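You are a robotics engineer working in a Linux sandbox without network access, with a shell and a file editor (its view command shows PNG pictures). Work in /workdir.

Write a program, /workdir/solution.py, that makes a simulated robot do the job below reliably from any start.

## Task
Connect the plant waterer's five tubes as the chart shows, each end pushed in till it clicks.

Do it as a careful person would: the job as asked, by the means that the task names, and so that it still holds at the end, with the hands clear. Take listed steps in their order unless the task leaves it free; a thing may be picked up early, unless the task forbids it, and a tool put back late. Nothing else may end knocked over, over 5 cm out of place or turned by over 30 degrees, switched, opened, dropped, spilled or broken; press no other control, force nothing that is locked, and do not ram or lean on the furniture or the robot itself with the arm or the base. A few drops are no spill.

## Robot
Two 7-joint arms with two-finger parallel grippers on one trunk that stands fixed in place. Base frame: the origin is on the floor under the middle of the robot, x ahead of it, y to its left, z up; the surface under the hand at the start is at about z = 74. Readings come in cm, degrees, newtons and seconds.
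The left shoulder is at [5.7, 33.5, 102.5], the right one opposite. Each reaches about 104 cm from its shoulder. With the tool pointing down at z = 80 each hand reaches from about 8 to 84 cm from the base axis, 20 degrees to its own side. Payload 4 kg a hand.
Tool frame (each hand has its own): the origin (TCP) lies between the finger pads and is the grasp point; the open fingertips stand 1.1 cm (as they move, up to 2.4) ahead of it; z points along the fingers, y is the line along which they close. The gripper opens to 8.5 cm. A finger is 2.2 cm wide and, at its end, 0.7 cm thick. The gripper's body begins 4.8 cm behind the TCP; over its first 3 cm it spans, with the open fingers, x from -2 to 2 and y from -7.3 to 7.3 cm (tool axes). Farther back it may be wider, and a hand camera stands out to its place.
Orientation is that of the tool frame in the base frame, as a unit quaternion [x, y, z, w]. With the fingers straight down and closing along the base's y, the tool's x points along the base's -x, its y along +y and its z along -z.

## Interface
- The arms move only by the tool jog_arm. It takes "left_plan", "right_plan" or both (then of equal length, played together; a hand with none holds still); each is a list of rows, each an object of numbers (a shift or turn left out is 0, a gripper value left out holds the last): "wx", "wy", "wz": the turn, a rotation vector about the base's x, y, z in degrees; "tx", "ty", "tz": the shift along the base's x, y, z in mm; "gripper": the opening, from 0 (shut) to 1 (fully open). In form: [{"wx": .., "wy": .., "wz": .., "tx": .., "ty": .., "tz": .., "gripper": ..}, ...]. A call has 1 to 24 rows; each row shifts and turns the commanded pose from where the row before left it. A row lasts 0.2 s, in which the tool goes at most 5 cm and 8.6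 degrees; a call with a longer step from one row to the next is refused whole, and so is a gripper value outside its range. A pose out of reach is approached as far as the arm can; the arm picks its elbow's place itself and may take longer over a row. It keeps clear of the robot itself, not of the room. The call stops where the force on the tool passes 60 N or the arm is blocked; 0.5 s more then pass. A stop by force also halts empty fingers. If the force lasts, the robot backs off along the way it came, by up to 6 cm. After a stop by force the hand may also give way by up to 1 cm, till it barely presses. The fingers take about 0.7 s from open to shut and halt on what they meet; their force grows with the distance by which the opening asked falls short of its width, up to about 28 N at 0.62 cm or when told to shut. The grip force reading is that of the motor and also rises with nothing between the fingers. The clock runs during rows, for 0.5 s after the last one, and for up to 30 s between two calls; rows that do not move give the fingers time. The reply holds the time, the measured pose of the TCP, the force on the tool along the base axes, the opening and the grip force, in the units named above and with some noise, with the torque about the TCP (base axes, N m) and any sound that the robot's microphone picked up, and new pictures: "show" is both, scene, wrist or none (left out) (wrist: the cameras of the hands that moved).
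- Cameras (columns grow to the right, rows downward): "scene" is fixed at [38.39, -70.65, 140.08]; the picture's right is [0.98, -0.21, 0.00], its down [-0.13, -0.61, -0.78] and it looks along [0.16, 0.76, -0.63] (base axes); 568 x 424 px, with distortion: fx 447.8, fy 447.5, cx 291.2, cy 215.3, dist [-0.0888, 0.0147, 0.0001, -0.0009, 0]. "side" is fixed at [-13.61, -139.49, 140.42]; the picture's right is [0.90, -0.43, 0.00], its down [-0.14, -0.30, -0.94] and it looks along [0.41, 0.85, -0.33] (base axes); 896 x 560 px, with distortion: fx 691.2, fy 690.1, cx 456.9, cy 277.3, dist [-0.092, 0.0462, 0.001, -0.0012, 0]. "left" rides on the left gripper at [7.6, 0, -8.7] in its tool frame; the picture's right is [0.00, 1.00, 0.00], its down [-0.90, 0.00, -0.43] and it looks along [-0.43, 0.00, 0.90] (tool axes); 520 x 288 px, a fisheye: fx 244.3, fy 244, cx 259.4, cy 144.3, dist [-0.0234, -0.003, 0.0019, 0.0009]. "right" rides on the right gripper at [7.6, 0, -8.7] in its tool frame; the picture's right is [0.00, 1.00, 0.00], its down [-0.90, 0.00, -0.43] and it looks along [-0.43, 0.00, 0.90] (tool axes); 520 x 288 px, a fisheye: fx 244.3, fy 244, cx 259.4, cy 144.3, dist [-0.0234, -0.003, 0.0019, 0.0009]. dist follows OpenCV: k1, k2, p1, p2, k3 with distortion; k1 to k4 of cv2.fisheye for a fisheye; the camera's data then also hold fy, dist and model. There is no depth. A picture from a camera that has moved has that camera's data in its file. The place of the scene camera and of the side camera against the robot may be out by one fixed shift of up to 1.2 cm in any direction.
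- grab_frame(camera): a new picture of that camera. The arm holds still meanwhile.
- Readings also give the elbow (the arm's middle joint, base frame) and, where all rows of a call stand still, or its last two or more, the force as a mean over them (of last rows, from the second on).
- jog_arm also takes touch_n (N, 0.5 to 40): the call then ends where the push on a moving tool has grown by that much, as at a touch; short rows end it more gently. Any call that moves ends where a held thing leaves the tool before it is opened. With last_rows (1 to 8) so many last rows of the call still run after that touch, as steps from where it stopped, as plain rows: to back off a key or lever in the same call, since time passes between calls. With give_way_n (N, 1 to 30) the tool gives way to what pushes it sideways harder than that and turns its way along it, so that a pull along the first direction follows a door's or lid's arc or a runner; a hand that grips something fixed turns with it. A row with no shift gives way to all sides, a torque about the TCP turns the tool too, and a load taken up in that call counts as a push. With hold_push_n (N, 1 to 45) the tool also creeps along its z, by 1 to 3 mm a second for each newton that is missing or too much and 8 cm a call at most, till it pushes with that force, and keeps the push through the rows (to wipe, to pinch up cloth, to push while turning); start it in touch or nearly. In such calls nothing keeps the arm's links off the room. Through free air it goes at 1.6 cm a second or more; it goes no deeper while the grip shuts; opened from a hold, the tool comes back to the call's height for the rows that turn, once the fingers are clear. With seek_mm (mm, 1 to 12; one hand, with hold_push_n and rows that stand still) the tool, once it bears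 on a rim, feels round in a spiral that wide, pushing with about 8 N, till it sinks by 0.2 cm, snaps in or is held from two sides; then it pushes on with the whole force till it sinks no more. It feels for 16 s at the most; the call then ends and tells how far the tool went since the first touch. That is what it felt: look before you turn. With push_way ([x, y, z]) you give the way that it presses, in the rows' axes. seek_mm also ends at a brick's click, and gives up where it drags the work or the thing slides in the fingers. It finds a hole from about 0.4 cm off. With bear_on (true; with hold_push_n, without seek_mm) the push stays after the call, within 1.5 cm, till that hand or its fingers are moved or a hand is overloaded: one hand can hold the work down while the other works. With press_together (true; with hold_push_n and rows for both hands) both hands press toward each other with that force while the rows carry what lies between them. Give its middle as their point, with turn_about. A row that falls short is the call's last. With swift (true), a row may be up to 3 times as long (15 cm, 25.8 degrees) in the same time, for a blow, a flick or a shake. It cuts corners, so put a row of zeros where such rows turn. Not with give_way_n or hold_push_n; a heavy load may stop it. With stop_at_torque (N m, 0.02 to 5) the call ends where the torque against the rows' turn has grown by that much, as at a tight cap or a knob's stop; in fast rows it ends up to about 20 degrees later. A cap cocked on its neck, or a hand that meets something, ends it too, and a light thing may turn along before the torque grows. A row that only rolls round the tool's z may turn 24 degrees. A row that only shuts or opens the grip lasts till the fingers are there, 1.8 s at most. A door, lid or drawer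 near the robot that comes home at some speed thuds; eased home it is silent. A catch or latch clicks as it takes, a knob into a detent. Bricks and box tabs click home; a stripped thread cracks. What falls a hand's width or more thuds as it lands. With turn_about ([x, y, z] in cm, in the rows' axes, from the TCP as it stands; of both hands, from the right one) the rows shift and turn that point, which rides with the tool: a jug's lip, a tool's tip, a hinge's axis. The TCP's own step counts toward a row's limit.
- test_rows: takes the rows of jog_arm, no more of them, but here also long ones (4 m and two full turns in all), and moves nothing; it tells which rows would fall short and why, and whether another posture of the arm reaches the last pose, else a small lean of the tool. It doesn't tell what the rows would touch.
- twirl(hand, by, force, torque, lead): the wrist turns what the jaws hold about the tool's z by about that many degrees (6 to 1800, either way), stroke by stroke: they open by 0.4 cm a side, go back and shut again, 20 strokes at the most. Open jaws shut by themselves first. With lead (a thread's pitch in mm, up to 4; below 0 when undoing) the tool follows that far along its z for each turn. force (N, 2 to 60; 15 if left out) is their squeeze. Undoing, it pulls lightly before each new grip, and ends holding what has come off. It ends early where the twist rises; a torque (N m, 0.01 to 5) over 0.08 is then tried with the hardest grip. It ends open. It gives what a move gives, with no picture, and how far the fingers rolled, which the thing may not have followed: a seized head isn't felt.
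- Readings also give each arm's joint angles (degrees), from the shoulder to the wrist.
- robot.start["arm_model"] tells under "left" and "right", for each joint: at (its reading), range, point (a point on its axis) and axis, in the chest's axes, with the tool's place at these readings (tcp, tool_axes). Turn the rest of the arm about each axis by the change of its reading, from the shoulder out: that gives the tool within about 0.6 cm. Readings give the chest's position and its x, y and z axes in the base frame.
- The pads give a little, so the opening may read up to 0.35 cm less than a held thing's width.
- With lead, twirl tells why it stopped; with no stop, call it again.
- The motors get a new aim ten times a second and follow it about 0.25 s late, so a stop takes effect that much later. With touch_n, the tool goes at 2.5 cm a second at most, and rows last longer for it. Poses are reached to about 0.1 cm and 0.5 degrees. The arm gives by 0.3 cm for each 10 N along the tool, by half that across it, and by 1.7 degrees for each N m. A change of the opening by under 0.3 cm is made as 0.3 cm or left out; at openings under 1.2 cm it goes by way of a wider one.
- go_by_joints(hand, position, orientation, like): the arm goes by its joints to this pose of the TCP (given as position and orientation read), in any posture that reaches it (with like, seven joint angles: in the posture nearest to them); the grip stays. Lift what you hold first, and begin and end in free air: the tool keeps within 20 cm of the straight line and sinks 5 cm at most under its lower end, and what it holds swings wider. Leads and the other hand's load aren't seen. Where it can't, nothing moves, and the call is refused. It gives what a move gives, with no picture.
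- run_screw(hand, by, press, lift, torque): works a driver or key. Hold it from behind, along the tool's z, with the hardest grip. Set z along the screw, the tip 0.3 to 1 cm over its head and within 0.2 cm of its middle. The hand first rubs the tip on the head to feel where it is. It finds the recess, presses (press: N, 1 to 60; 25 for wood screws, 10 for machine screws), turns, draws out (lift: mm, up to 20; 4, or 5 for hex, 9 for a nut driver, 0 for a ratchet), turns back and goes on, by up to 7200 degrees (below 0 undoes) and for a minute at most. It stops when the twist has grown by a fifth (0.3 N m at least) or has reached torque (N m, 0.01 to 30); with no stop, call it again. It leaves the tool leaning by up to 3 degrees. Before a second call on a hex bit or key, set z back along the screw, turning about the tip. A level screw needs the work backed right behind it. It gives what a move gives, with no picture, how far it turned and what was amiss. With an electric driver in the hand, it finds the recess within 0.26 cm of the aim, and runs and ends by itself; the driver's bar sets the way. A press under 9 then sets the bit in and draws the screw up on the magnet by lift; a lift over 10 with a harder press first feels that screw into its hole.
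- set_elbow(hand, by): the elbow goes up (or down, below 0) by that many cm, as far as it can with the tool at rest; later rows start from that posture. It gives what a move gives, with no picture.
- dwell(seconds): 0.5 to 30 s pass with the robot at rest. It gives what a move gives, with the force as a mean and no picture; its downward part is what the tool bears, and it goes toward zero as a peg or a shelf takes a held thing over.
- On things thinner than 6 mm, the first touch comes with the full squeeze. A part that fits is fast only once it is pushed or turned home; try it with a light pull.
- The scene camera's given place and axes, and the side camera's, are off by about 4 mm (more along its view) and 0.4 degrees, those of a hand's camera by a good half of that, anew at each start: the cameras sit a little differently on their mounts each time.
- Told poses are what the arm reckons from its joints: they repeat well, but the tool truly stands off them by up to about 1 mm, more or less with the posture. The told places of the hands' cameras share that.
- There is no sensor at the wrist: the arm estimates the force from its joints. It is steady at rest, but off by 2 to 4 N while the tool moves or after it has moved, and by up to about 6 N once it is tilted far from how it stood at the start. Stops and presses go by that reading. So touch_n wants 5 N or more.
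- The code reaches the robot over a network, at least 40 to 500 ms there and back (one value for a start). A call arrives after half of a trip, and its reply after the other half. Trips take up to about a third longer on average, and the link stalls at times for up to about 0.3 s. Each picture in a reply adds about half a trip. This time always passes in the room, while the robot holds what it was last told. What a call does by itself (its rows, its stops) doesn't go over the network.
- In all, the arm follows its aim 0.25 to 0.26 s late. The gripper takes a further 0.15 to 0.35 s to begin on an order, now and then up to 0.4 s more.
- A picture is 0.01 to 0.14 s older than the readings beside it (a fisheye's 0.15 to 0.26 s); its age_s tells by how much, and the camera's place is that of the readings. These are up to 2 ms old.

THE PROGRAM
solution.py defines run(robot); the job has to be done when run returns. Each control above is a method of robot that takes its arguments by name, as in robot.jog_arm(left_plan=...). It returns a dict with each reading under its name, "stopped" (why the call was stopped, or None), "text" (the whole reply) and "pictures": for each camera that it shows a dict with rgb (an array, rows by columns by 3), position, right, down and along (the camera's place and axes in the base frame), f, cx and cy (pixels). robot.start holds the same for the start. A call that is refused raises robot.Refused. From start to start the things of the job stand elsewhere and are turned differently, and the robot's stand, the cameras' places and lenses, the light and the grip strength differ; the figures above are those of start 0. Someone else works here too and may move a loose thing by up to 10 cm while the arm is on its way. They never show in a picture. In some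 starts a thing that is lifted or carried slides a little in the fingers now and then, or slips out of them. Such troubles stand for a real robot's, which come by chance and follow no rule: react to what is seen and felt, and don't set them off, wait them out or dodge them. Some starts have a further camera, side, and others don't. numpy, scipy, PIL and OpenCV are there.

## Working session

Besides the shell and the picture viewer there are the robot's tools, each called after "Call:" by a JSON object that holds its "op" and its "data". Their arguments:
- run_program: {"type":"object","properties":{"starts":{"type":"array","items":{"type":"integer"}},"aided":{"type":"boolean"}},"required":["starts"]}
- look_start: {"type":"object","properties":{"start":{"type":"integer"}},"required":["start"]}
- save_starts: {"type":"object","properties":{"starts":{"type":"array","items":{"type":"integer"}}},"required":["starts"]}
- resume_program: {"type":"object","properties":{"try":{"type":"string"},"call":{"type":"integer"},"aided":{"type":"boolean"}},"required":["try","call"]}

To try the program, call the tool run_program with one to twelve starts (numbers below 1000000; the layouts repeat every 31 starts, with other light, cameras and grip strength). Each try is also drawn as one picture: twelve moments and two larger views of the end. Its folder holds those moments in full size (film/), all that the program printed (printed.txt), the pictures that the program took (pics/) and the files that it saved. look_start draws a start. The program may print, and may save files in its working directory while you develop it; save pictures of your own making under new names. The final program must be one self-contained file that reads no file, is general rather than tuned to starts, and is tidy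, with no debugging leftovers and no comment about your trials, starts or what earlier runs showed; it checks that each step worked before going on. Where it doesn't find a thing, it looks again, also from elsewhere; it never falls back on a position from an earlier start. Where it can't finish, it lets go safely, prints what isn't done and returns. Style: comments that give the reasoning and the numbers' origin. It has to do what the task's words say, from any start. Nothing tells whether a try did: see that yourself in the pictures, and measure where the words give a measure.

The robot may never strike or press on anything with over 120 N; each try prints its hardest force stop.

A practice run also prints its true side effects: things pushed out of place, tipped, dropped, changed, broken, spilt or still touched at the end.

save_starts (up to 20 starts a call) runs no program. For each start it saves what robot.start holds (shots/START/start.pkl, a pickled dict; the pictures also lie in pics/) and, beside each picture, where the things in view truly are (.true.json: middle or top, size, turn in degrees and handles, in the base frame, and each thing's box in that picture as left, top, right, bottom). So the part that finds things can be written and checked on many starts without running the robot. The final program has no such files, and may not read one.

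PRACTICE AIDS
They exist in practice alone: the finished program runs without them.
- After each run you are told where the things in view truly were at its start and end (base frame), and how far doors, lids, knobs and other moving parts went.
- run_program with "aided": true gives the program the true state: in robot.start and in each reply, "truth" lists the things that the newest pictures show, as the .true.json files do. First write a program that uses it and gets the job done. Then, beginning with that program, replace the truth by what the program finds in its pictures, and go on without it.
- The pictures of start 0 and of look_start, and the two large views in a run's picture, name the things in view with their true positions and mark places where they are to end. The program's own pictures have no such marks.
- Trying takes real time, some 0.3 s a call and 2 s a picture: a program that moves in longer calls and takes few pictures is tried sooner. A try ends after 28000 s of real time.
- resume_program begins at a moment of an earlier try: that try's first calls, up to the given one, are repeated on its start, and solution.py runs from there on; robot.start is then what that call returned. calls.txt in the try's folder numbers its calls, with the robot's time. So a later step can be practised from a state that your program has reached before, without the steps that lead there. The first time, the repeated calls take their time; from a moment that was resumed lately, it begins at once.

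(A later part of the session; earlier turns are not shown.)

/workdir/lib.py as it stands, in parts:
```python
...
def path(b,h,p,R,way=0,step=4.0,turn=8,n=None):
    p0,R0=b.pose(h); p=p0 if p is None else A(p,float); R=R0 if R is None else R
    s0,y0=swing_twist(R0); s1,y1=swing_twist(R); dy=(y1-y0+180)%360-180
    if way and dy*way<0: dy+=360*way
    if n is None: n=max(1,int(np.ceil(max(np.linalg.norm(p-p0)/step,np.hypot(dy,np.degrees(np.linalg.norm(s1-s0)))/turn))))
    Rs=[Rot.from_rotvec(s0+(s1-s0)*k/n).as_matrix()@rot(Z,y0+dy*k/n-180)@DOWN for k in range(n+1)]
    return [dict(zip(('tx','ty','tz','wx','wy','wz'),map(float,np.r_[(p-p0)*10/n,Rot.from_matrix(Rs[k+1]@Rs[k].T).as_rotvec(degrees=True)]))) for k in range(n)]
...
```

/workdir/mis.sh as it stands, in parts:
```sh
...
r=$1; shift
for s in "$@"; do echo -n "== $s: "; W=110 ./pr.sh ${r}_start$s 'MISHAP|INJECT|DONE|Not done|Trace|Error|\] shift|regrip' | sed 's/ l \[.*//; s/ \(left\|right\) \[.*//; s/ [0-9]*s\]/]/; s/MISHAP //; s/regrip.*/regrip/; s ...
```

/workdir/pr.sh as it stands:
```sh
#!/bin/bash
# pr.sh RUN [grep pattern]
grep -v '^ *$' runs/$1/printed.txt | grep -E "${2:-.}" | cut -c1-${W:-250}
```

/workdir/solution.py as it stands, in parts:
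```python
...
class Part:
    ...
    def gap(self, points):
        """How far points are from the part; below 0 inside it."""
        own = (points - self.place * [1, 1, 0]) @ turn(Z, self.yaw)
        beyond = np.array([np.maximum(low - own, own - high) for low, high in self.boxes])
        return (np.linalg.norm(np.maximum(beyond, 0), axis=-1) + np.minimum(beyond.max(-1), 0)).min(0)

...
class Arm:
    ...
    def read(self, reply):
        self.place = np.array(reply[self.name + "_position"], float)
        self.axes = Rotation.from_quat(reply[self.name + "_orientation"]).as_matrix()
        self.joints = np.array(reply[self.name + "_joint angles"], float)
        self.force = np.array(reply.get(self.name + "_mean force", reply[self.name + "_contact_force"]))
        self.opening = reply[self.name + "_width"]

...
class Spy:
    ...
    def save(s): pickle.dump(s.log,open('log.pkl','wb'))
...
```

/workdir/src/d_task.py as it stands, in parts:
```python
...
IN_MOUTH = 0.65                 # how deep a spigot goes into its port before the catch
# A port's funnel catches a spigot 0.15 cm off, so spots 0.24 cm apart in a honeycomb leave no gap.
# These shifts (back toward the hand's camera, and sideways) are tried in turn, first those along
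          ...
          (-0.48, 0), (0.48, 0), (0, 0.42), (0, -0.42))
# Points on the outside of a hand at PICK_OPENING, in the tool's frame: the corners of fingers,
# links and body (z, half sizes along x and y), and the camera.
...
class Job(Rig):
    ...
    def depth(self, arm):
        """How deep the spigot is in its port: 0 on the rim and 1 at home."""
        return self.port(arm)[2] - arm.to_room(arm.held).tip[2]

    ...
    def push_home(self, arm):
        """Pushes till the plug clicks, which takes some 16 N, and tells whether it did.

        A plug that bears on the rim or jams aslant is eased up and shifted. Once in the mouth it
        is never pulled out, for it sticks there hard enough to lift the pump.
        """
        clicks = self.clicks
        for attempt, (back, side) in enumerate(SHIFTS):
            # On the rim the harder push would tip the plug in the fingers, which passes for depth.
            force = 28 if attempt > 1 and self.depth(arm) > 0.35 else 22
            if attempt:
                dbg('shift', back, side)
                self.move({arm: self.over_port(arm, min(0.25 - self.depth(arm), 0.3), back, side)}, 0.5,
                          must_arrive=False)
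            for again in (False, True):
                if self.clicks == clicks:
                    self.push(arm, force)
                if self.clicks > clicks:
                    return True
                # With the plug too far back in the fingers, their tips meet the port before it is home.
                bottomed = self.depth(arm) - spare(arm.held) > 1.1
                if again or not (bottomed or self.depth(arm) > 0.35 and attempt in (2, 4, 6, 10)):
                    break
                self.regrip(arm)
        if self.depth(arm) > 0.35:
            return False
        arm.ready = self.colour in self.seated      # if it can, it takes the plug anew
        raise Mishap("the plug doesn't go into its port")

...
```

Call:
{"op": "resume_program", "data": {"try": "029_start166", "call": 221, "aided": true}}

```text
start 166: the program ran to its end; ended at 504 s after 22 calls; force stops 0; side effects: wt green tube a is still touched; wt green tube b is still touched; picture: runs/038_start166/film.png
truly, at the start (base frame, cm): blue tube middle [29.5, 31.1, 74.4]; blue tube connector middle [38.6, 34.2, 74.7], turned -85.0 degrees; blue tube connector middle [39.0, 29.8, 74.7], turned -85.0 degrees; black tube middle [34.0, 21.4, 74.4]; black tube connector middle [43.5, 23.4, 74.7], turned -92.0 degrees; black tube connector middle [43.4, 19.0, 74.7], turned -92.0 degrees; green tube middle [24.9, 13.8, 74.4]; green tube connector middle [34.1, 16.7, 74.7], turned -86.0 degrees; green tube connector middle [34.4, 12.3, 74.7], turned -86.0 degrees; red tube middle [32.8, -15.5, 74.4]; red tube connector middle [42.5, -15.2, 74.7], turned -101.0 degrees; red tube connector middle [41.6, -19.5, 74.7], turned -101.0 degrees; yellow tube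 middle [26.2, -24.8, 74.4]; yellow tube connector middle [35.7, -22.7, 74.7], turned -91.0 degrees; yellow tube connector middle [35.6, -27.1, 74.7], turned -91.0 degrees; dip tube middle [45.2, 40.5, 79.9], turned 90.0 degrees
truly, at the end (base frame, cm): blue tube middle [29.5, 31.1, 74.4]; blue tube connector middle [38.6, 34.2, 74.7], turned -85.0 degrees; blue tube connector middle [39.0, 29.8, 74.7], turned -85.0 degrees; black tube middle [34.0, 21.4, 74.4]; black tube connector middle [43.5, 23.4, 74.7], turned -92.0 degrees; black tube connector middle [43.4, 19.0, 74.7], turned -92.0 degrees; green tube middle [45.9, -9.7, 90.8]; green tube connector middle [39.7, -9.9, 80.8], turned -35.0 degrees; green tube connector middle [53.0, -10.1, 82.9], turned -8.0 degrees; red tube middle [46.3, 0.0, 90.7]; red tube connector middle [53.3, -2.0, 82.9], turned -179.0 degrees; red tube connector middle [39.9, 1.5, 80.7], turned -148.0 degrees; yellow tube middle [46.0, 1.9, 90.4]; yellow tube connector middle [53.7, 6.2, 82.9], turned 180.0 degrees; yellow tube connector middle [39.8, -2.2, 80.7], turned -147.0 degrees; herb trough middle [54.8, -6.2, 79.6], turned -93.0 degrees
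                                                                                                                                                                                                                                                                                                                                                                                                                                                                                                                                                                                                                                                                                                                                                                                                                                                                                                                                                                                                                                                                                                                                                                                                                                                                                                                                                                                                                                                                                                                                                                                                                                                                                                                                                                                                                                                                                                                                                                                                                                                                                                                                                                                                                                                                                                                                                                                                                                                                                                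                                                                       
real 232 sim 503.4 calls 22
```

```bash
cd /workdir && r=$(ls runs | tail -1); W=150 ./pr.sh $r '^@|regrip|Error|Refus' | sed 's/regrip.*/regrip/'
```

```text
@ l 22N clicks 0 depth -0.03 true [-0.32 -0.17  2.1 ] tilt 3 held [ 0.26 -0.02  2.16] w 1.36
@ l 22N clicks 1 depth 0.85 true [0.08 0.03 1.2 ] tilt 4 held [0.21 0.04 2.22] w 1.36
@ True
@ l end depth 0.85 true [0.08 0.03 1.3 ] tilt 4 held [0.15 0.04 2.14] w 1.36
@ r 22N clicks 1 depth 0.1 true [ 0.2  -0.25  2.1 ] tilt 2 held [ 0.28 -0.03  1.96] w 1.41
@ r 22N clicks 1 depth 0.13 true [ 0.4  -0.05  2.1 ] tilt 4 held [ 0.21 -0.04  1.97] w 1.41
@ r 22N clicks 1 depth 0.13 true [ 0.1  -0.45  2.1 ] tilt 4 held [ 0.21 -0.08  1.97] w 1.41
@ r 22N clicks 1 depth 0.12 true [ 0.5  -0.25  2.1 ] tilt 4 held [0.23 0.03 1.97] w 1.41
@ r 22N clicks 2 depth 1.06 true [0.   0.15 1.1 ] tilt 2 held [ 0.21 -0.02  2.06] w 1.41
@ True
@ r end depth 1.06 true [0.   0.15 1.1 ] tilt 2 held [ 0.21 -0.02  2.06] w 1.41
```

```bash
cd /workdir && python3 - <<'EOF'
p='src/d_task.py'
s=open(p).read()
a=s.index("# A port's funnel catches a spigot 0.15 cm off")
b=s.index("# Points on the outside of a hand")
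s=s[:a]+'''ENTERED = IN_MOUTH / 2          # deeper than this, it no longer stands on the rim
# A port's funnel catches a spigot 0.2 cm off, so spots 0.28 cm apart in a honeycomb leave no gap.
# These shifts (back toward the hand's camera, and sideways) are tried in turn, first those along
# the camera's line of sight, which is the least certain direction.
SHIFTS = ((0, 0), (-0.28, 0), (0.28, 0), (-0.14, 0.24), (-0.14, -0.24), (0.14, 0.24), (0.14, -0.24),
          (-0.55, 0), (0.55, 0), (0, 0.48), (0, -0.48))
'''+s[b:]
s=s.replace("ENTERED = IN_MOUTH / 2          #","ENTERED = 0.35                  #")
s=s.replace("attempt > 1 and self.depth(arm) > 0.35","attempt > 1 and self.depth(arm) > ENTERED")
s=s.replace("""                if again or not (bottomed or self.depth(arm) > 0.35 and attempt in (2, 4, 6, 10)):
""","""                jammed = self.depth(arm) > ENTERED and attempt > 0 and attempt % 2 == 0
                if again or not (bottomed or jammed):
""")
s=s.replace("        if self.depth(arm) > 0.35:\n","        if self.depth(arm) > ENTERED:\n")
open(p,'w').write(s)
EOF
python3 final.py; grep -n "ENTERED" solution.py; diff old/final_029.py solution.py | grep -c '^[<>]'
```

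```text
unused in port_outline {'_view'}
unused def run
1442 lines
851:ENTERED = 0.35                  # deeper than this, it no longer stands on the rim
1320:            force = 28 if attempt > 1 and self.depth(arm) > ENTERED else 22
1331:                jammed = self.depth(arm) > ENTERED and attempt > 0 and attempt % 2 == 0
1335:        if self.depth(arm) > ENTERED:
18
```

Call:
{"op": "run_program", "data": {"starts": [177,178,179,181,182,184,185,187,191,197,199,206]}}

```text
start 177: the program ran to its end; ended at 804 s after 384 calls; force stops 0; side effects: none; picture: runs/039_start177/film.png
truly, at the start (base frame, cm): blue tube middle [34.4, 28.3, 74.4]; blue tube connector middle [43.3, 31.9, 74.7], turned -82.0 degrees; blue tube connector middle [44.0, 27.5, 74.7], turned -81.0 degrees; black tube middle [33.3, 20.8, 74.4]; black tube connector middle [42.5, 23.7, 74.7], turned -83.0 degrees; black tube connector middle [43.0, 19.3, 74.7], turned -83.0 degrees; green tube middle [24.3, 15.8, 74.3]; green tube connector middle [33.9, 17.1, 74.7], turned -96.0 degrees; green tube connector middle [33.4, 12.7, 74.7], turned -96.0 degrees; red tube middle [31.1, -20.0, 74.4]; red tube connector middle [39.9, -16.1, 74.7], turned -80.0 degrees; red tube connector middle [40.7, -20.4, 74.7], turned -80.0 degrees; yellow tube middle [24.0, -31.6, 74.3]; yellow tube connector middle [33.0, -28.1, 74.7], turned -82.0 degrees; yellow tube connector middle [33.6, -32.4, 74.7], turned -82.0 degrees; dip tube middle [45.2, 40.5, 79.9], turned 90.0 degrees
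truly, at the end (base frame, cm): blue tube middle [47.0, -12.8, 90.3]; blue tube connector middle [52.2, -20.4, 82.9], turned 136.0 degrees; blue tube connector middle [42.4, -6.3, 80.7], turned 118.0 degrees; black tube middle [50.6, 10.4, 90.7]; black tube connector middle [42.1, 5.2, 80.7], turned 62.0 degrees; black tube connector middle [59.6, 18.0, 86.3], turned 28.0 degrees; green tube middle [47.3, -10.2, 90.9]; green tube connector middle [52.3, -12.2, 83.0], turned 139.0 degrees; green tube connector middle [42.5, -10.0, 80.7], turned 118.0 degrees; red tube middle [46.5, -1.1, 90.8]; red tube connector middle [52.4, -3.9, 82.9], turned -170.0 degrees; red tube connector middle [42.2, 1.3, 80.7], turned -142.0 degrees; yellow tube middle [47.4, -0.2, 90.8]; yellow tube connector middle [42.3, -2.4, 80.7], turned 71.0 degrees; yellow tube connector middle [52.6, 4.2, 82.9], turned 46.0 degrees; dip tube middle [45.2, 40.5, 79.9], turned 90.0 degrees
All five tubes are connected; each end clicked.

start 178: the program ran to its end; ended at 810 s after 390 calls; force stops 0; side effects: none; picture: runs/039_start178/film.png
truly, at the start (base frame, cm): blue tube middle [32.2, 31.5, 74.2]; blue tube connector middle [40.4, 36.5, 74.7], turned -72.0 degrees; blue tube connector middle [41.8, 32.3, 74.7], turned -72.0 degrees; black tube middle [35.0, 20.0, 74.4]; black tube connector middle [44.1, 22.9, 74.7], turned -87.0 degrees; black tube connector middle [44.6, 18.6, 74.7], turned -86.0 degrees; green tube middle [43.1, 23.6, 74.4]; green tube connector middle [52.6, 21.6, 74.7], turned -115.0 degrees; green tube connector middle [50.7, 17.6, 74.7], turned -115.0 degrees; red tube middle [41.3, -12.7, 74.4]; red tube connector middle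 [50.7, -10.3, 74.7], turned -89.0 degrees; red tube connector middle [50.8, -14.7, 74.7], turned -89.0 degrees; yellow tube middle [37.7, -19.5, 74.4]; yellow tube connector middle [47.3, -18.6, 74.7], turned -98.0 degrees; yellow tube connector middle [46.7, -22.9, 74.7], turned -97.0 degrees; dip tube middle [55.2, 45.5, 79.9], turned 90.0 degrees
truly, at the end (base frame, cm): blue tube middle [56.6, -4.7, 89.7]; blue tube connector middle [62.1, -12.6, 83.0], turned 134.0 degrees; blue tube connector middle [51.0, -0.9, 80.7], turned 124.0 degrees; black tube middle [57.3, 17.7, 90.5]; black tube connector middle [65.2, 26.7, 86.3], turned -115.0 degrees; black tube connector middle [49.5, 10.5, 80.7], turned -60.0 degrees; green tube middle [56.1, -4.3, 90.9]; green tube connector middle [51.4, -4.6, 80.7], turned -28.0 degrees; green tube connector middle [62.4, -4.4, 82.9], turned -6.0 degrees; red tube middle [55.6, 5.4, 90.8]; red tube connector middle [62.6, 3.8, 83.0], turned 177.0 degrees; red tube connector middle [50.0, 6.7, 80.7], turned -144.0 degrees; yellow tube middle [56.9, 6.3, 90.5]; yellow tube connector middle [50.5, 2.9, 80.7], turned 72.0 degrees; yellow tube connector middle [62.9, 11.9, 82.9], turned 40.0 degrees; dip tube middle [55.2, 45.5, 79.9], turned 90.0 degrees
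All five tubes are connected; each end clicked.

start 179: the program ran to its end; ended at 817 s after 383 calls; force stops 0; side effects: none; picture: runs/039_start179/film.png
truly, at the start (base frame, cm): blue tube middle [42.1, 38.4, 74.4]; blue tube connector middle [50.7, 42.6, 74.7], turned -76.0 degrees; blue tube connector middle [51.8, 38.3, 74.7], turned -76.0 degrees; black tube middle [29.7, 35.2, 74.4]; black tube connector middle [39.3, 33.7, 74.7], turned -112.0 degrees; black tube connector middle [37.6, 29.7, 74.7], turned -112.0 degrees; green tube middle [40.3, 28.2, 74.4]; green tube connector middle [50.0, 28.4, 74.7], turned -102.0 degrees; green tube connector middle [49.1, 24.1, 74.7], turned -102.0 degrees; red tube middle [33.4, -4.6, 74.4]; red tube connector middle [43.0, -5.9, 74.7], turned -111.0 degrees; red tube connector middle [41.4, -10.0, 74.7], turned -111.0 degrees; yellow tube middle [38.8, -20.5, 74.4]; yellow tube connector middle [48.3, -18.6, 74.7], turned -92.0 degrees; yellow tube connector middle [48.2, -23.0, 74.7], turned -92.0 degrees; dip tube middle [50.2, 50.5, 79.9], turned 90.0 degrees
truly, at the end (base frame, cm): blue tube middle [51.8, -0.7, 89.2]; blue tube connector middle [58.1, -9.1, 83.0], turned 130.0 degrees; blue tube connector middle [45.1, 4.9, 80.7], turned 117.0 degrees; black tube middle [53.8, 22.0, 90.5]; black tube connector middle [45.1, 16.3, 80.7], turned 68.0 degrees; black tube connector middle [62.6, 30.1, 86.3], turned 31.0 degrees; green tube middle [50.9, 0.3, 90.8]; green tube connector middle [45.1, 1.1, 80.7], turned -33.0 degrees; green tube connector middle [58.0, -0.9, 82.9], turned -2.0 degrees; red tube middle [50.8, 10.4, 90.7]; red tube connector middle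 [57.9, 7.3, 82.9], turned -177.0 degrees; red tube connector middle [45.1, 12.5, 80.7], turned -150.0 degrees; yellow tube middle [51.2, 11.3, 90.7]; yellow tube connector middle [45.1, 8.7, 80.7], turned 66.0 degrees; yellow tube connector middle [57.7, 15.5, 82.9], turned 42.0 degrees; sealed water tank middle [62.2, 30.3, 79.6], turned -100.0 degrees
All five tubes are connected; each end clicked.

start 181: the program ran to its end; ended at 948 s after 409 calls; force stops 0; side effects: none; picture: runs/039_start181/film.png
truly, at the start (base frame, cm): blue tube middle [36.9, 31.4, 74.4]; blue tube connector middle [46.5, 31.7, 74.7], turned -102.0 degrees; blue tube connector middle [45.7, 27.5, 74.7], turned -101.0 degrees; black tube middle [46.7, 25.3, 74.4]; black tube connector middle [56.7, 25.3, 74.7], turned -125.0 degrees; black tube connector middle [54.1, 21.7, 74.7], turned -125.0 degrees; green tube middle [43.7, 15.4, 74.4]; green tube connector middle [53.1, 17.6, 74.7], turned -90.0 degrees; green tube connector middle [53.1, 13.2, 74.7], turned -90.0 degrees; red tube middle [32.8, -14.2, 74.3]; red tube connector middle [41.1, -9.4, 74.7], turned -74.0 degrees; red tube connector middle [42.4, -13.6, 74.7], turned -74.0 degrees; yellow tube middle [46.7, -23.9, 74.4]; yellow tube connector middle [56.1, -26.2, 74.7], turned -117.0 degrees; yellow tube connector middle [54.1, -30.1, 74.7], turned -117.0 degrees; dip tube middle [55.2, 40.5, 79.9], turned 90.0 degrees
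truly, at the end (base frame, cm): blue tube middle [57.9, -10.0, 90.5]; blue tube connector middle [62.8, -16.5, 82.9], turned 141.0 degrees; blue tube connector middle [52.1, -5.7, 80.7], turned 120.0 degrees; black tube middle [59.6, 12.6, 90.4]; black tube connector middle [51.6, 5.7, 80.7], turned 58.0 degrees; black tube connector middle [66.5, 21.2, 86.3], turned 32.0 degrees; green tube middle [56.4, -9.2, 91.0]; green tube connector middle [52.3, -9.5, 80.7], turned -31.0 degrees; green tube connector middle [62.4, -8.3, 82.9], turned -3.0 degrees; red tube middle [56.0, 1.4, 90.9]; red tube connector middle [62.0, -0.1, 82.9], turned -172.0 degrees; red tube connector middle [51.8, 1.9, 80.7], turned -145.0 degrees; yellow tube middle [56.7, 2.4, 90.7]; yellow tube connector middle [61.6, 8.1, 82.9], turned -173.0 degrees; yellow tube connector middle [51.9, -1.9, 80.7], turned -143.0 degrees; dip tube middle [55.2, 40.5, 79.9], turned 90.0 degrees
black tube: the left hand met something
All five tubes are connected; each end clicked.

start 182: the program ran to its end; ended at 886 s after 384 calls; force stops 0; side effects: none; picture: runs/039_start182/film.png
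truly, at the start (base frame, cm): blue tube middle [28.4, 28.9, 74.5]; blue tube connector middle [37.6, 31.8, 74.7], turned -84.0 degrees; blue tube connector middle [37.8, 27.6, 74.7], turned -84.0 degrees; black tube middle [35.5, 27.5, 74.4]; black tube connector middle [44.9, 30.1, 74.7], turned -88.0 degrees; black tube connector middle [45.0, 25.7, 74.7], turned -88.0 degrees; green tube middle [39.4, 18.5, 74.4]; green tube connector middle [48.9, 20.7, 74.7], turned -90.0 degrees; green tube connector middle [48.9, 16.3, 74.7], turned -90.0 degrees; red tube middle [38.3, -15.9, 74.4]; red tube connector middle [46.1, -10.2, 74.7], turned -67.0 degrees; red tube connector middle [47.8, -14.2, 74.7], turned -67.0 degrees; yellow tube middle [31.5, -28.0, 74.4]; yellow tube connector middle [39.2, -22.1, 74.7], turned -66.0 degrees; yellow tube connector middle [41.0, -26.2, 74.7], turned -66.0 degrees; dip tube middle [53.8, 45.5, 79.9], turned 90.0 degrees
truly, at the end (base frame, cm): blue tube middle [51.5, -5.5, 90.2]; blue tube connector middle [57.0, -12.5, 82.9], turned 135.0 degrees; blue tube connector middle [45.0, -0.5, 80.8], turned 122.0 degrees; black tube middle [52.4, 18.0, 90.4]; black tube connector middle [44.3, 11.0, 80.7], turned 69.0 degrees; black tube connector middle [60.1, 27.4, 86.3], turned 31.0 degrees; green tube middle [50.3, -5.0, 90.8]; green tube connector middle [45.3, -4.2, 80.7], turned -28.0 degrees; green tube connector middle [57.3, -4.4, 82.9], turned -6.0 degrees; red tube middle [50.4, 5.7, 90.7]; red tube connector middle [57.6, 3.9, 82.9], turned -174.0 degrees; red tube connector middle [44.5, 7.1, 80.8], turned -142.0 degrees; yellow tube middle [51.5, 6.6, 90.4]; yellow tube connector middle [44.8, 3.4, 80.7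], turned 69.0 degrees; yellow tube connector middle [57.9, 12.1, 83.0], turned 38.0 degrees; dip tube middle [50.2, 45.5, 79.9], turned 90.0 degrees
All five tubes are connected; each end clicked.

start 184: the program ran to its end; ended at 1252 s after 504 calls; force stops 0; side effects: none; picture: runs/039_start184/film.png
truly, at the start (base frame, cm): blue tube middle [32.5, 29.5, 74.3]; blue tube connector middle [41.3, 33.5, 74.7], turned -79.0 degrees; blue tube connector middle [42.2, 29.2, 74.7], turned -79.0 degrees; black tube middle [40.5, 20.1, 74.4]; black tube connector middle [48.5, 25.5, 74.7], turned -69.0 degrees; black tube connector middle [50.0, 21.4, 74.7], turned -69.0 degrees; green tube middle [41.7, 12.8, 74.4]; green tube connector middle [51.1, 14.9, 74.7], turned -91.0 degrees; green tube connector middle [51.0, 10.4, 74.7], turned -91.0 degrees; red tube middle [32.2, -15.8, 74.3]; red tube connector middle [41.2, -12.1, 74.7], turned -81.0 degrees; red tube connector middle [41.8, -16.5, 74.7], turned -81.0 degrees; yellow tube middle [42.1, -31.2, 74.4]; yellow tube connector middle [50.1, -25.6, 74.7], turned -68.0 degrees; yellow tube connector middle [51.7, -29.7, 74.7], turned -68.0 degrees; dip tube middle [55.2, 40.5, 79.9], turned 90.0 degrees
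truly, at the end (base frame, cm): blue tube middle [55.1, -11.9, 90.4]; blue tube connector middle [57.9, -19.6, 82.9], turned 134.0 degrees; blue tube connector middle [50.8, -6.0, 80.8], turned 111.0 degrees; black tube middle [58.3, 12.8, 90.7]; black tube connector middle [51.3, 5.4, 80.7], turned 61.0 degrees; black tube connector middle [65.2, 22.4, 86.3], turned 30.0 degrees; green tube middle [52.3, -12.1, 91.9]; green tube connector middle [50.7, -9.9, 80.8], turned -32.0 degrees; green tube connector middle [60.2, -17.7, 86.7], turned -39.0 degrees; red tube middle [54.9, -1.7, 90.7]; red tube connector middle [51.2, 1.5, 80.7], turned 64.0 degrees; red tube connector middle [60.2, -3.4, 82.9], turned 32.0 degrees; yellow tube middle [56.4, 0.0, 90.8]; yellow tube connector middle [51.1, -2.2, 80.8], turned 60.0 degrees; yellow tube connector middle [61.4, 4.7, 82.9], turned 26.0 degrees; dip tube middle [55.2, 40.5, 79.9], turned 90.0 degrees
blue tube: the right hand met something
blue tube: the left hand has no hold of the plug
blue tube: the left hand met something
blue tube: the plug is no longer there
blue tube: no plug lies there within reach
Not done: the green tube isn't seen in both of its ports.

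start 185: the program ran to its end; ended at 939 s after 382 calls; force stops 0; side effects: none; picture: runs/039_start185/film.png
truly, at the start (base frame, cm): blue tube middle [46.0, 19.6, 74.4]; blue tube connector middle [54.9, 23.4, 74.7], turned -80.0 degrees; blue tube connector middle [55.6, 19.0, 74.7], turned -80.0 degrees; black tube middle [42.3, 11.6, 74.4]; black tube connector middle [51.8, 13.7, 74.7], turned -91.0 degrees; black tube connector middle [51.7, 9.3, 74.7], turned -91.0 degrees; green tube middle [39.3, 4.5, 74.4]; green tube connector middle [48.9, 6.2, 74.7], turned -93.0 degrees; green tube connector middle [48.6, 1.8, 74.7], turned -93.0 degrees; red tube middle [31.3, -21.7, 74.2]; red tube connector middle [40.8, -19.9, 74.7], turned -93.0 degrees; red tube connector middle [40.6, -24.3, 74.7], turned -93.0 degrees; yellow tube middle [32.7, -34.0, 74.3]; yellow tube connector middle [42.2, -32.1, 74.7], turned -92.0 degrees; yellow tube connector middle [42.0, -36.5, 74.7], turned -92.0 degrees; dip tube middle [55.2, 30.5, 79.9], turned 90.0 degrees
truly, at the end (base frame, cm): blue tube middle [56.6, -22.3, 90.1]; blue tube connector middle [63.4, -29.2, 82.9], turned 121.0 degrees; blue tube connector middle [51.1, -16.1, 80.7], turned 100.0 degrees; black tube middle [59.2, 2.0, 90.9]; black tube connector middle [66.7, 10.6, 86.3], turned -113.0 degrees; black tube connector middle [52.3, -4.8, 80.7], turned -71.0 degrees; green tube middle [56.9, -19.8, 90.7]; green tube connector middle [50.7, -19.9, 80.7], turned -41.0 degrees; green tube connector middle [63.3, -21.1, 82.9], turned -7.0 degrees; red tube middle [57.0, -11.3, 90.7]; red tube connector middle [51.9, -8.6, 80.7], turned 56.0 degrees; red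 tube connector middle [63.2, -12.8, 82.9], turned 41.0 degrees; yellow tube middle [56.7, -8.6, 90.7]; yellow tube connector middle [63.1, -4.6, 82.9], turned -174.0 degrees; yellow tube connector middle [51.5, -12.3, 80.7], turned -152.0 degrees; dip tube middle [55.2, 30.5, 79.9], turned 90.0 degrees
All five tubes are connected; each end clicked.

start 187: the program ran to its end; ended at 793 s after 385 calls; force stops 0; side effects: none; picture: runs/039_start187/film.png
truly, at the start (base frame, cm): blue tube middle [40.3, 39.8, 74.4]; blue tube connector middle [49.5, 42.7, 74.7], turned -86.0 degrees; blue tube connector middle [49.8, 38.3, 74.7], turned -86.0 degrees; black tube middle [34.8, 30.2, 74.4]; black tube connector middle [43.5, 34.4, 74.7], turned -77.0 degrees; black tube connector middle [44.5, 30.1, 74.7], turned -77.0 degrees; green tube middle [37.7, 23.8, 74.4]; green tube connector middle [47.0, 26.2, 74.7], turned -89.0 degrees; green tube connector middle [47.1, 21.8, 74.7], turned -89.0 degrees; red tube middle [34.5, -7.0, 74.5]; red tube connector middle [44.1, -4.8, 74.7], turned -89.0 degrees; red tube connector middle [43.8, -9.7, 74.7], turned -93.0 degrees; yellow tube middle [35.6, -10.1, 74.4]; yellow tube connector middle [44.8, -14.1, 74.7], turned -128.0 degrees; yellow tube connector middle [40.0, -19.0, 74.7], turned -139.0 degrees; dip tube middle [50.2, 50.5, 79.9], turned 90.0 degrees
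truly, at the end (base frame, cm): blue tube middle [53.3, -0.2, 90.3]; blue tube connector middle [57.8, -7.5, 82.9], turned 131.0 degrees; blue tube connector middle [47.7, 5.2, 80.7], turned 117.0 degrees; black tube middle [54.6, 22.1, 91.1]; black tube connector middle [47.6, 16.6, 80.7], turned 74.0 degrees; black tube connector middle [61.7, 30.4, 86.3], turned 33.0 degrees; green tube middle [51.5, 0.9, 91.0]; green tube connector middle [47.6, 1.4, 80.8], turned -39.0 degrees; green tube connector middle [57.5, 0.6, 82.9], turned -6.0 degrees; red tube middle [51.5, 11.4, 90.9]; red tube connector middle [57.2, 8.9, 83.0], turned -174.0 degrees; red tube connector middle [47.6, 12.8, 80.7], turned -146.0 degrees; yellow tube middle [52.1, 12.3, 90.8]; yellow tube connector middle [57.0, 17.0, 82.9], turned -177.0 degrees; yellow tube connector middle [47.6, 9.0, 80.7], turned -146.0 degrees; sealed water tank middle [61.3, 30.3, 79.6], turned -79.0 degrees
All five tubes are connected; each end clicked.

start 191: the program ran to its end; ended at 772 s after 384 calls; force stops 0; side effects: none; picture: runs/039_start191/film.png
truly, at the start (base frame, cm): blue tube middle [39.2, 32.2, 74.4]; blue tube connector middle [48.7, 33.6, 74.7], turned -95.0 degrees; blue tube connector middle [48.4, 29.2, 74.7], turned -95.0 degrees; black tube middle [36.8, 22.1, 74.4]; black tube connector middle [46.4, 23.5, 74.7], turned -95.0 degrees; black tube connector middle [46.0, 19.1, 74.7], turned -95.0 degrees; green tube middle [38.2, 14.3, 74.4]; green tube connector middle [47.8, 15.8, 74.7], turned -95.0 degrees; green tube connector middle [47.5, 11.4, 74.7], turned -94.0 degrees; red tube middle [35.8, -18.1, 74.4]; red tube connector middle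 [45.0, -15.2, 74.7], turned -86.0 degrees; red tube connector middle [45.3, -19.6, 74.7], turned -86.0 degrees; yellow tube middle [41.8, -25.6, 74.4]; yellow tube connector middle [51.4, -26.7, 74.7], turned -110.0 degrees; yellow tube connector middle [50.0, -30.8, 74.7], turned -109.0 degrees; dip tube middle [50.2, 40.5, 79.9], turned 90.0 degrees
truly, at the end (base frame, cm): blue tube middle [52.3, -9.7, 90.2]; blue tube connector middle [58.7, -15.8, 83.0], turned 139.0 degrees; blue tube connector middle [45.2, -5.8, 80.7], turned 115.0 degrees; black tube middle [51.8, 14.0, 90.4]; black tube connector middle [45.2, 5.6, 80.7], turned 67.0 degrees; black tube connector middle [58.1, 24.4, 86.3], turned 35.0 degrees; green tube middle [50.8, -9.1, 90.7]; green tube connector middle [45.2, -9.6, 80.7], turned -35.0 degrees; green tube connector middle [58.2, -7.6, 82.9], turned -2.0 degrees; red tube middle [50.6, 1.6, 90.8]; red tube connector middle [57.7, 0.6, 83.0], turned -172.0 degrees; red tube connector middle [45.2, 1.8, 80.7], turned -148.0 degrees; yellow tube middle [51.5, 2.3, 90.4]; yellow tube connector middle [45.2, -2.0, 80.7], turned 64.0 degrees; yellow tube connector middle [57.2, 8.8, 82.9], turned 43.0 degrees; dip tube middle [50.2, 40.5, 79.9], turned 90.0 degrees
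All five tubes are connected; each end clicked.

start 197: the program ran to its end; ended at 873 s after 383 calls; force stops 0; side effects: none; picture: runs/039_start197/film.png
truly, at the start (base frame, cm): blue tube middle [29.4, 31.1, 74.4]; blue tube connector middle [38.6, 34.2, 74.7], turned -85.0 degrees; blue tube connector middle [39.0, 29.8, 74.7], turned -85.0 degrees; black tube middle [34.0, 21.4, 74.4]; black tube connector middle [43.5, 23.4, 74.7], turned -92.0 degrees; black tube connector middle [43.4, 19.0, 74.7], turned -92.0 degrees; green tube middle [24.9, 13.9, 74.4]; green tube connector middle [34.1, 16.7, 74.7], turned -86.0 degrees; green tube connector middle [34.4, 12.3, 74.7], turned -86.0 degrees; red tube middle [32.8, -15.5, 74.4]; red tube connector middle [42.5, -15.2, 74.7], turned -101.0 degrees; red tube connector middle [41.6, -19.5, 74.7], turned -101.0 degrees; yellow tube middle [26.3, -24.8, 74.4]; yellow tube connector middle [35.7, -22.7, 74.7], turned -91.0 degrees; yellow tube connector middle [35.6, -27.1, 74.7], turned -91.0 degrees; sealed water tank middle [54.7, 22.7, 79.6], turned -81.0 degrees
truly, at the end (base frame, cm): blue tube middle [46.6, -11.2, 90.1]; blue tube connector middle [52.5, -18.4, 83.0], turned 135.0 degrees; blue tube connector middle [39.7, -6.0, 80.7], turned 115.0 degrees; black tube middle [47.4, 13.3, 90.3]; black tube connector middle [55.2, 22.7, 86.3], turned -115.0 degrees; black tube connector middle [40.0, 5.4, 80.7], turned -69.0 degrees; green tube middle [45.3, -10.4, 90.7]; green tube connector middle [39.6, -9.8, 80.7], turned -33.0 degrees; green tube connector middle [52.9, -10.2, 82.9], turned -8.0 degrees; red tube middle [45.9, 0.1, 90.7]; red tube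 connector middle [53.3, -2.0, 83.0], turned -177.0 degrees; red tube connector middle [39.9, 1.6, 80.7], turned -147.0 degrees; yellow tube middle [46.8, 0.9, 90.4]; yellow tube connector middle [39.8, -2.2, 80.7], turned 63.0 degrees; yellow tube connector middle [53.7, 6.2, 83.0], turned 36.0 degrees; dip tube middle [45.2, 40.5, 79.9], turned 90.0 degrees
All five tubes are connected; each end clicked.

start 199: the program ran to its end; ended at 1456 s after 607 calls; force stops 0; side effects: none; picture: runs/039_start199/film.png
truly, at the start (base frame, cm): blue tube middle [23.1, 31.1, 74.4]; blue tube connector middle [29.3, 38.4, 74.7], turned -54.0 degrees; blue tube connector middle [31.9, 34.9, 74.7], turned -54.0 degrees; black tube middle [32.3, 24.6, 74.4]; black tube connector middle [40.4, 29.0, 74.7], turned -65.0 degrees; black tube connector middle [42.3, 25.0, 74.7], turned -65.0 degrees; green tube middle [25.1, 18.2, 74.4]; green tube connector middle [34.0, 22.0, 74.7], turned -80.0 degrees; green tube connector middle [34.8, 17.7, 74.7], turned -80.0 degrees; red tube middle [28.4, -10.7, 74.4]; red tube connector middle [38.1, -10.6, 74.7], turned -103.0 degrees; red tube connector middle [37.1, -14.8, 74.7], turned -102.0 degrees; yellow tube middle [27.7, -22.9, 74.4]; yellow tube connector middle [37.0, -20.3, 74.7], turned -88.0 degrees; yellow tube connector middle [37.2, -24.7, 74.7], turned -88.0 degrees; dip tube middle [47.4, 45.5, 79.9], turned 90.0 degrees
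truly, at the end (base frame, cm): blue tube middle [42.4, -5.9, 89.4]; blue tube connector middle [47.1, -15.0, 83.0], turned 135.0 degrees; blue tube connector middle [37.6, 0.8, 80.7], turned 105.0 degrees; black tube middle [47.8, 20.8, 85.3]; black tube connector middle [51.5, 25.8, 85.1], turned 18.0 degrees; black tube connector middle [39.7, 12.1, 80.9], turned -79.0 degrees; green tube middle [41.1, -4.7, 91.0]; green tube connector middle [36.9, -2.9, 80.7], turned -46.0 degrees; green tube connector middle [47.0, -6.9, 83.0], turned -8.0 degrees; red tube middle [42.1, 5.2, 90.9]; red tube connector middle [46.9, 1.4, 82.9], turned -176.0 degrees; red tube connector middle [38.9, 8.3, 80.7], turned -158.0 degrees; yellow tube middle [42.1, 6.1, 91.0]; yellow tube connector middle [38.2, 4.6, 80.7], turned 52.0 degrees; yellow tube connector middle [46.8, 9.5, 82.9], turned 42.0 degrees; sealed water tank middle [53.0, 22.2, 79.6], turned -102.0 degrees
black tube: the hand has pushed the hanging plug aside
black tube: the left hand has no hold of the plug
black tube: the plug is no longer there
black tube: the left hand has no hold of the plug
black tube: no loose plug is in sight
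black tube: no plug lies there within reach
black tube: no loose plug is in sight
black tube: no loose plug is in sight
black tube: no plug lies there within reach
black tube: no plug lies there within reach
Not done: the black tube is in the pump only.

start 206: the program ran to its end; ended at 802 s after 386 calls; force stops 0; side effects: none; picture: runs/039_start206/film.png
truly, at the start (base frame, cm): blue tube middle [37.1, 28.2, 74.4]; blue tube connector middle [45.9, 32.2, 74.7], turned -79.0 degrees; blue tube connector middle [46.7, 27.8, 74.7], turned -79.0 degrees; black tube middle [30.6, 16.7, 74.4]; black tube connector middle [38.0, 23.0, 74.7], turned -63.0 degrees; black tube connector middle [40.0, 19.0, 74.7], turned -63.0 degrees; green tube middle [39.7, 14.8, 74.4]; green tube connector middle [49.4, 16.9, 74.7], turned -106.0 degrees; green tube connector middle [48.2, 12.6, 74.7], turned -106.0 degrees; red tube middle [32.0, -22.5, 74.4]; red tube connector middle [39.8, -16.8, 74.7], turned -68.0 degrees; red tube connector middle [41.5, -20.9, 74.7], turned -68.0 degrees; yellow tube middle [39.3, -28.5, 74.4]; yellow tube connector middle [48.6, -25.7, 74.7], turned -86.0 degrees; yellow tube connector middle [48.9, -30.1, 74.7], turned -86.0 degrees; sealed water tank middle [60.8, 21.6, 79.6], turned -116.0 degrees
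truly, at the end (base frame, cm): blue tube middle [51.7, -12.1, 90.2]; blue tube connector middle [58.5, -18.4, 82.9], turned 137.0 degrees; blue tube connector middle [45.1, -6.6, 80.7], turned 107.0 degrees; black tube middle [53.8, 11.9, 90.5]; black tube connector middle [46.2, 4.8, 80.7], turned 65.0 degrees; black tube connector middle [61.3, 21.3, 86.3], turned 32.0 degrees; green tube middle [51.8, -10.1, 90.6]; green tube connector middle [44.7, -10.3, 80.8], turned -16.0 degrees; green tube connector middle [58.1, -10.4, 83.0], turned 12.0 degrees; red tube middle [51.2, -0.2, 90.9]; red tube connector middle [57.6, -2.1, 82.9], turned -167.0 degrees; red tube connector middle [45.9, 1.0, 80.7], turned -147.0 degrees; yellow tube middle [50.5, 1.6, 90.6]; yellow tube connector middle [57.2, 6.1, 82.9], turned -171.0 degrees; yellow tube connector middle [45.5, -2.7, 80.7], turned -150.0 degrees; dip tube middle [50.2, 40.5, 79.9], turned 90.0 degrees
All five tubes are connected; each end clicked.
```

```bash
cd /workdir && cp solution.py old/final_039.py && cat > sheet.py <<'EOF'
import sys,glob,os
from PIL import Image, ImageDraw
run,lo,hi=sys.argv[1],int(sys.argv[2]),int(sys.argv[3]); cols=int(sys.argv[4]) if len(sys.argv)>4 else 4
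fs=[f for f in sorted(glob.glob(f'runs/{run}/pics/*.png')) if lo<=int(os.path.basename(f)[:3])<=hi]
w=1560//cols; h=w*288//520
im=Image.new('RGB',(w*cols,h*((len(fs)+cols-1)//cols)))
for k,f in enumerate(fs):
    p=Image.open(f).convert('RGB').resize((w,h),Image.LANCZOS); ImageDraw.Draw(p).text((5,5),os.path.basename(f)[:-4],fill='yellow'); im.paste(p,(w*(k%cols),h*(k//cols)))
im.save('tmp/a.png'); print(len(fs))
EOF
cat > seq.py <<'EOF'
import sys,glob,os
run,lo,hi=sys.argv[1],int(sys.argv[2]),int(sys.argv[3])
L=[l.split() for l in open(f'runs/{run}/calls.txt') if l[0].isdigit()]
fs=[os.path.basename(f)[:-4] for f in sorted(glob.glob(f'runs/{run}/pics/*.png'))][4:]
k=0;t0=0;out=[]
for l in L:
    t=float(l[1]); n=int(l[0]); s=''
    if l[3]=='grab_frame': s=f'<{n}:{fs[k][:5]}>'; k+=1
    else: s={'jog_arm':'','go_by_joints':'J','dwell':'D'}[l[3]]+f'{t-t0:.1f}'
    if lo<=n<=hi: out.append(s)
    t0=t
print(' '.join(out))
EOF
python3 seq.py 039_start199 300 420
```

```text
1.8 2.0 2.5 J2.7 1.6 J1.9 1.6 <307:349_l> J14.2 1.1 J3.8 1.6 <312:355_l> 1.5 <314:357_l> 1.8 7.5 <317:360_l> 3.8 1.3 1.6 3.4 2.9 2.2 1.6 J5.6 1.0 D2.6 <328:372_r> 1.2 <330:374_r> 4.8 <332:376_r> 3.7 <334:378_r> 2.0 1.6 <337:381_r> 1.9 1.6 D2.6 <341:385_r> 1.4 <343:387_r> 5.0 <345:390_r> 3.7 <347:392_r> 1.7 1.6 <350:395_r> 1.7 3.3 1.8 1.2 J9.6 1.0 D2.7 <358:403_l> 1.4 <360:405_l> 1.7 <362:407_l> 3.6 <364:410_l> 1.8 1.6 <367:413_l> 1.6 3.6 <370:416_r> 2.0 2.1 <373:419_r> <374:420_l> 1.7 <376:422_r> <377:423_l> 1.6 <379:425_r> <380:426_l> 1.6 1.2 1.6 3.7 1.2 2.3 1.1 2.2 1.3 2.2 1.0 2.4 1.4 1.8 2.0 2.6 1.5 J14.0 1.5 <400:447_l> 1.7 J13.0 1.5 <404:452_l> J2.7 1.0 <407:455_l> J9.7 1.0 7.3 <411:459_l> 1.6 1.9 1.6 1.5 J4.0 1.6 <418:466_l> 1.6 J14.1
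```

```bash
cd /workdir && python3 sheet.py 039_start199 376 455 4
```

```text
23
```

View /workdir/tmp/a.png

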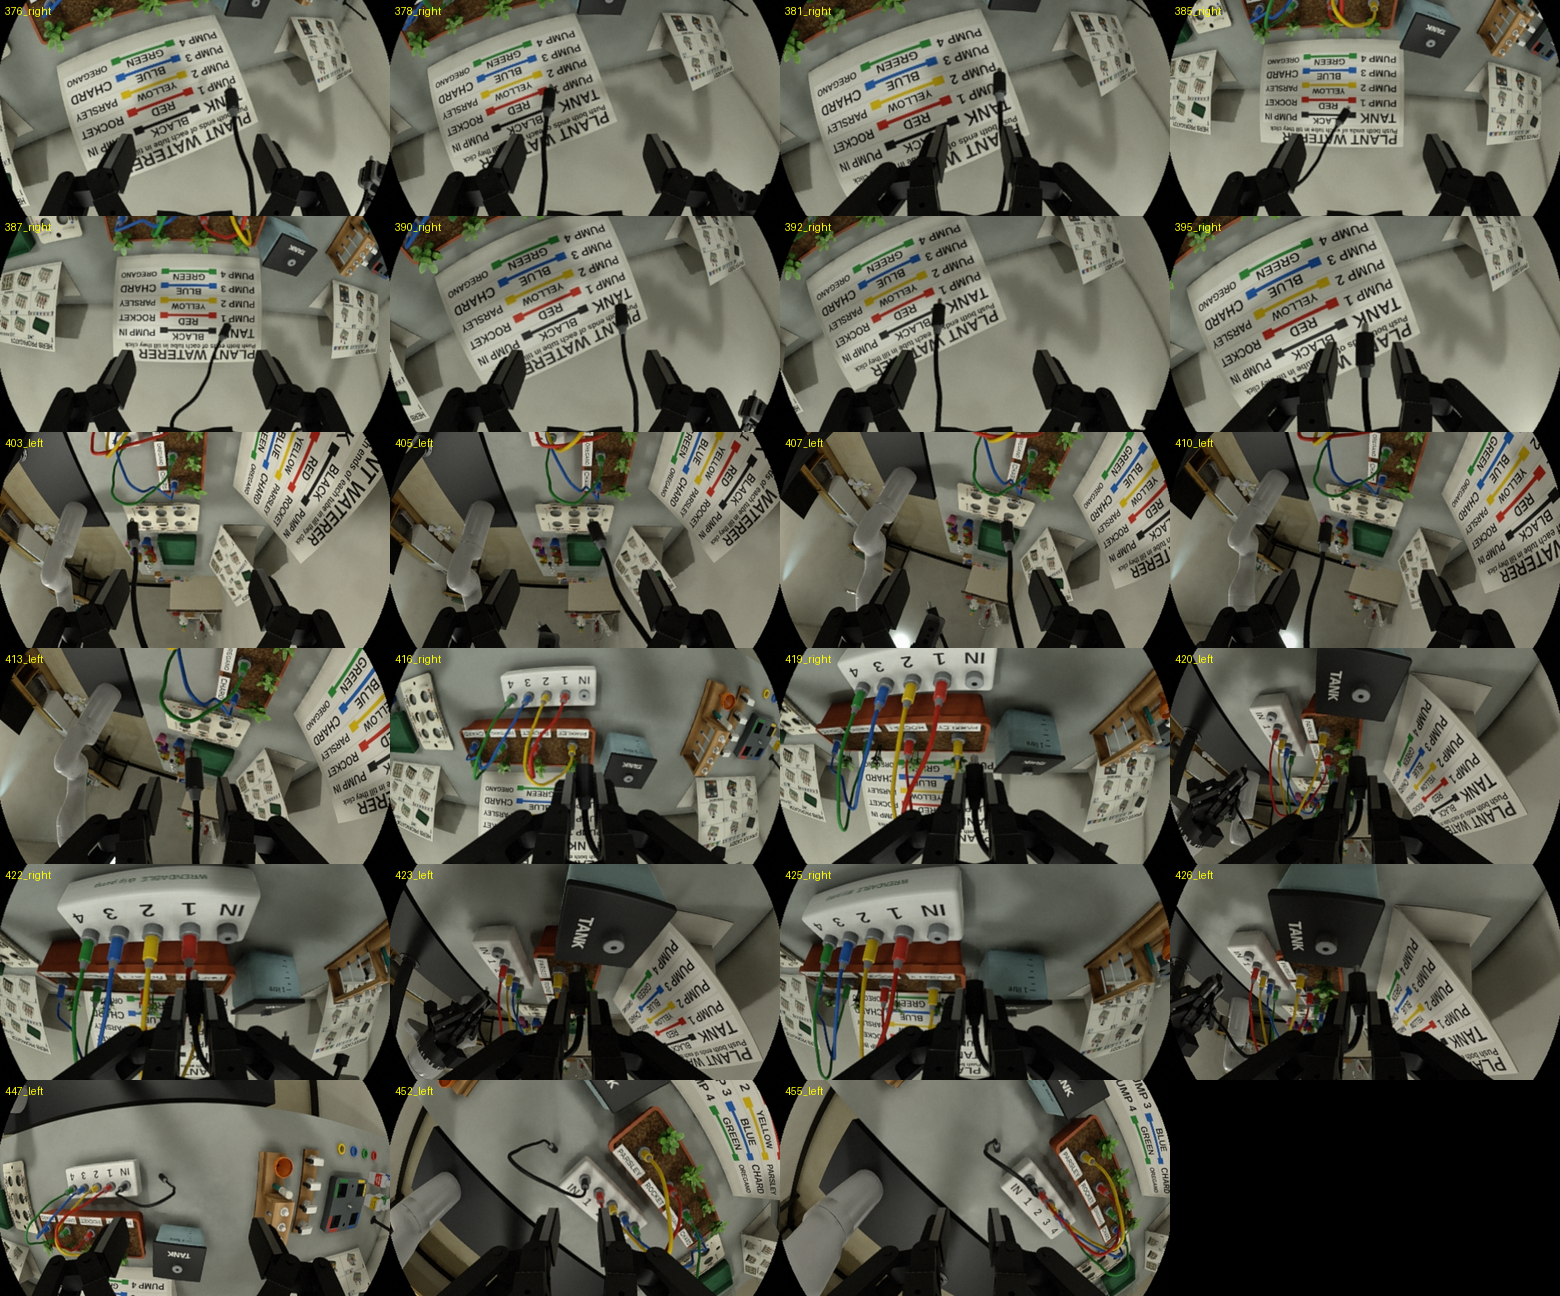

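```bash
cd /workdir && python3 seq.py 039_start184 262 345; python3 sheet.py 039_start184 316 372 4; ls runs/039_start184/film
```

```text
J2.5 1.2 J10.5 1.7 <266:309_l> J4.2 1.2 J13.6 1.2 <271:314_r> J14.0 1.1 J13.1 1.7 <276:320_l> 1.7 <278:322_l> 6.6 1.0 5.6 <282:326_l> 3.6 1.4 1.9 2.2 2.7 1.6 J3.2 1.7 <291:336_l> J4.2 1.1 J13.6 1.1 <296:342_r> J13.8 1.2 2.6 <300:346_l> 1.9 J10.0 1.7 <304:350_l> 1.8 <306:352_l> J9.8 1.2 5.6 <310:357_l> 2.0 1.8 2.5 1.6 2.1 <316:363_l> 2.6 J13.6 1.1 <320:367_r> J13.8 1.2 J5.1 1.1 <325:373_l> 1.7 J9.3 1.8 <329:377_l> 1.9 <331:379_l> 2.8 2.3 1.6 J8.7 1.6 <337:385_l> J4.2 1.1 J13.5 1.2 <342:391_r> J13.9 1.4 3.2
11
00_0s.png
01_48s.png
02_92s.png
03_139s.png
04_200s.png
05_283s.png
06_405s.png
07_562s.png
08_801s.png
09_938s.png
10_1097s.png
11_1252s.png
```

View /workdir/tmp/a.png

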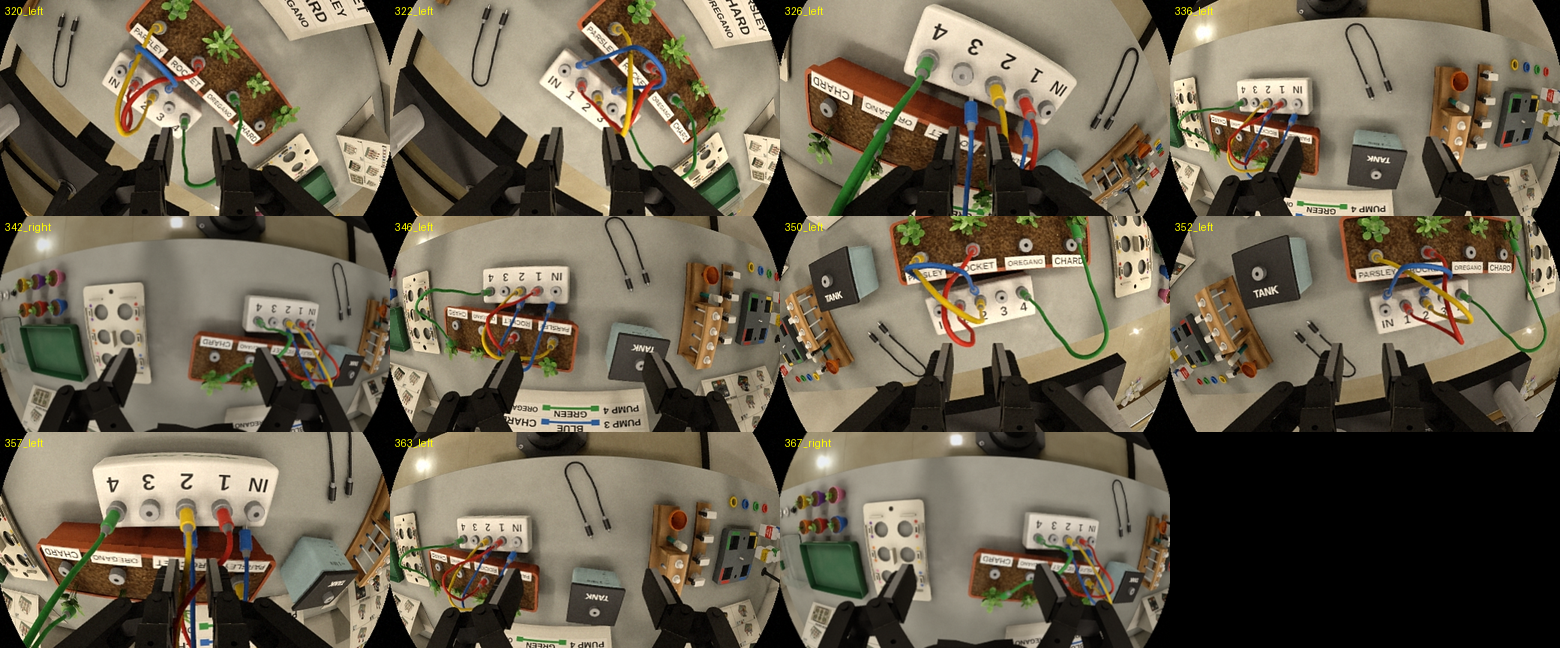

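```bash
cd /workdir && python3 seq.py 039_start184 222 267; python3 sheet.py 039_start184 266 310 4
```

```text
4.2 1.4 3.8 1.4 1.8 2.3 2.8 J2.9 2.0 1.8 <232:272_l> 2.3 J3.1 1.7 <236:276_l> 1.7 <238:278_l> 2.2 7.7 <241:282_l> 3.7 1.3 1.8 5.2 2.8 2.2 J11.7 1.3 1.8 D2.8 <252:294_r> 0.9 1.1 D2.8 <256:298_r> 1.5 <258:300_r> 2.4 1.7 2.4 J2.5 1.2 J10.5 1.7 <266:309_l> J4.2
8
```

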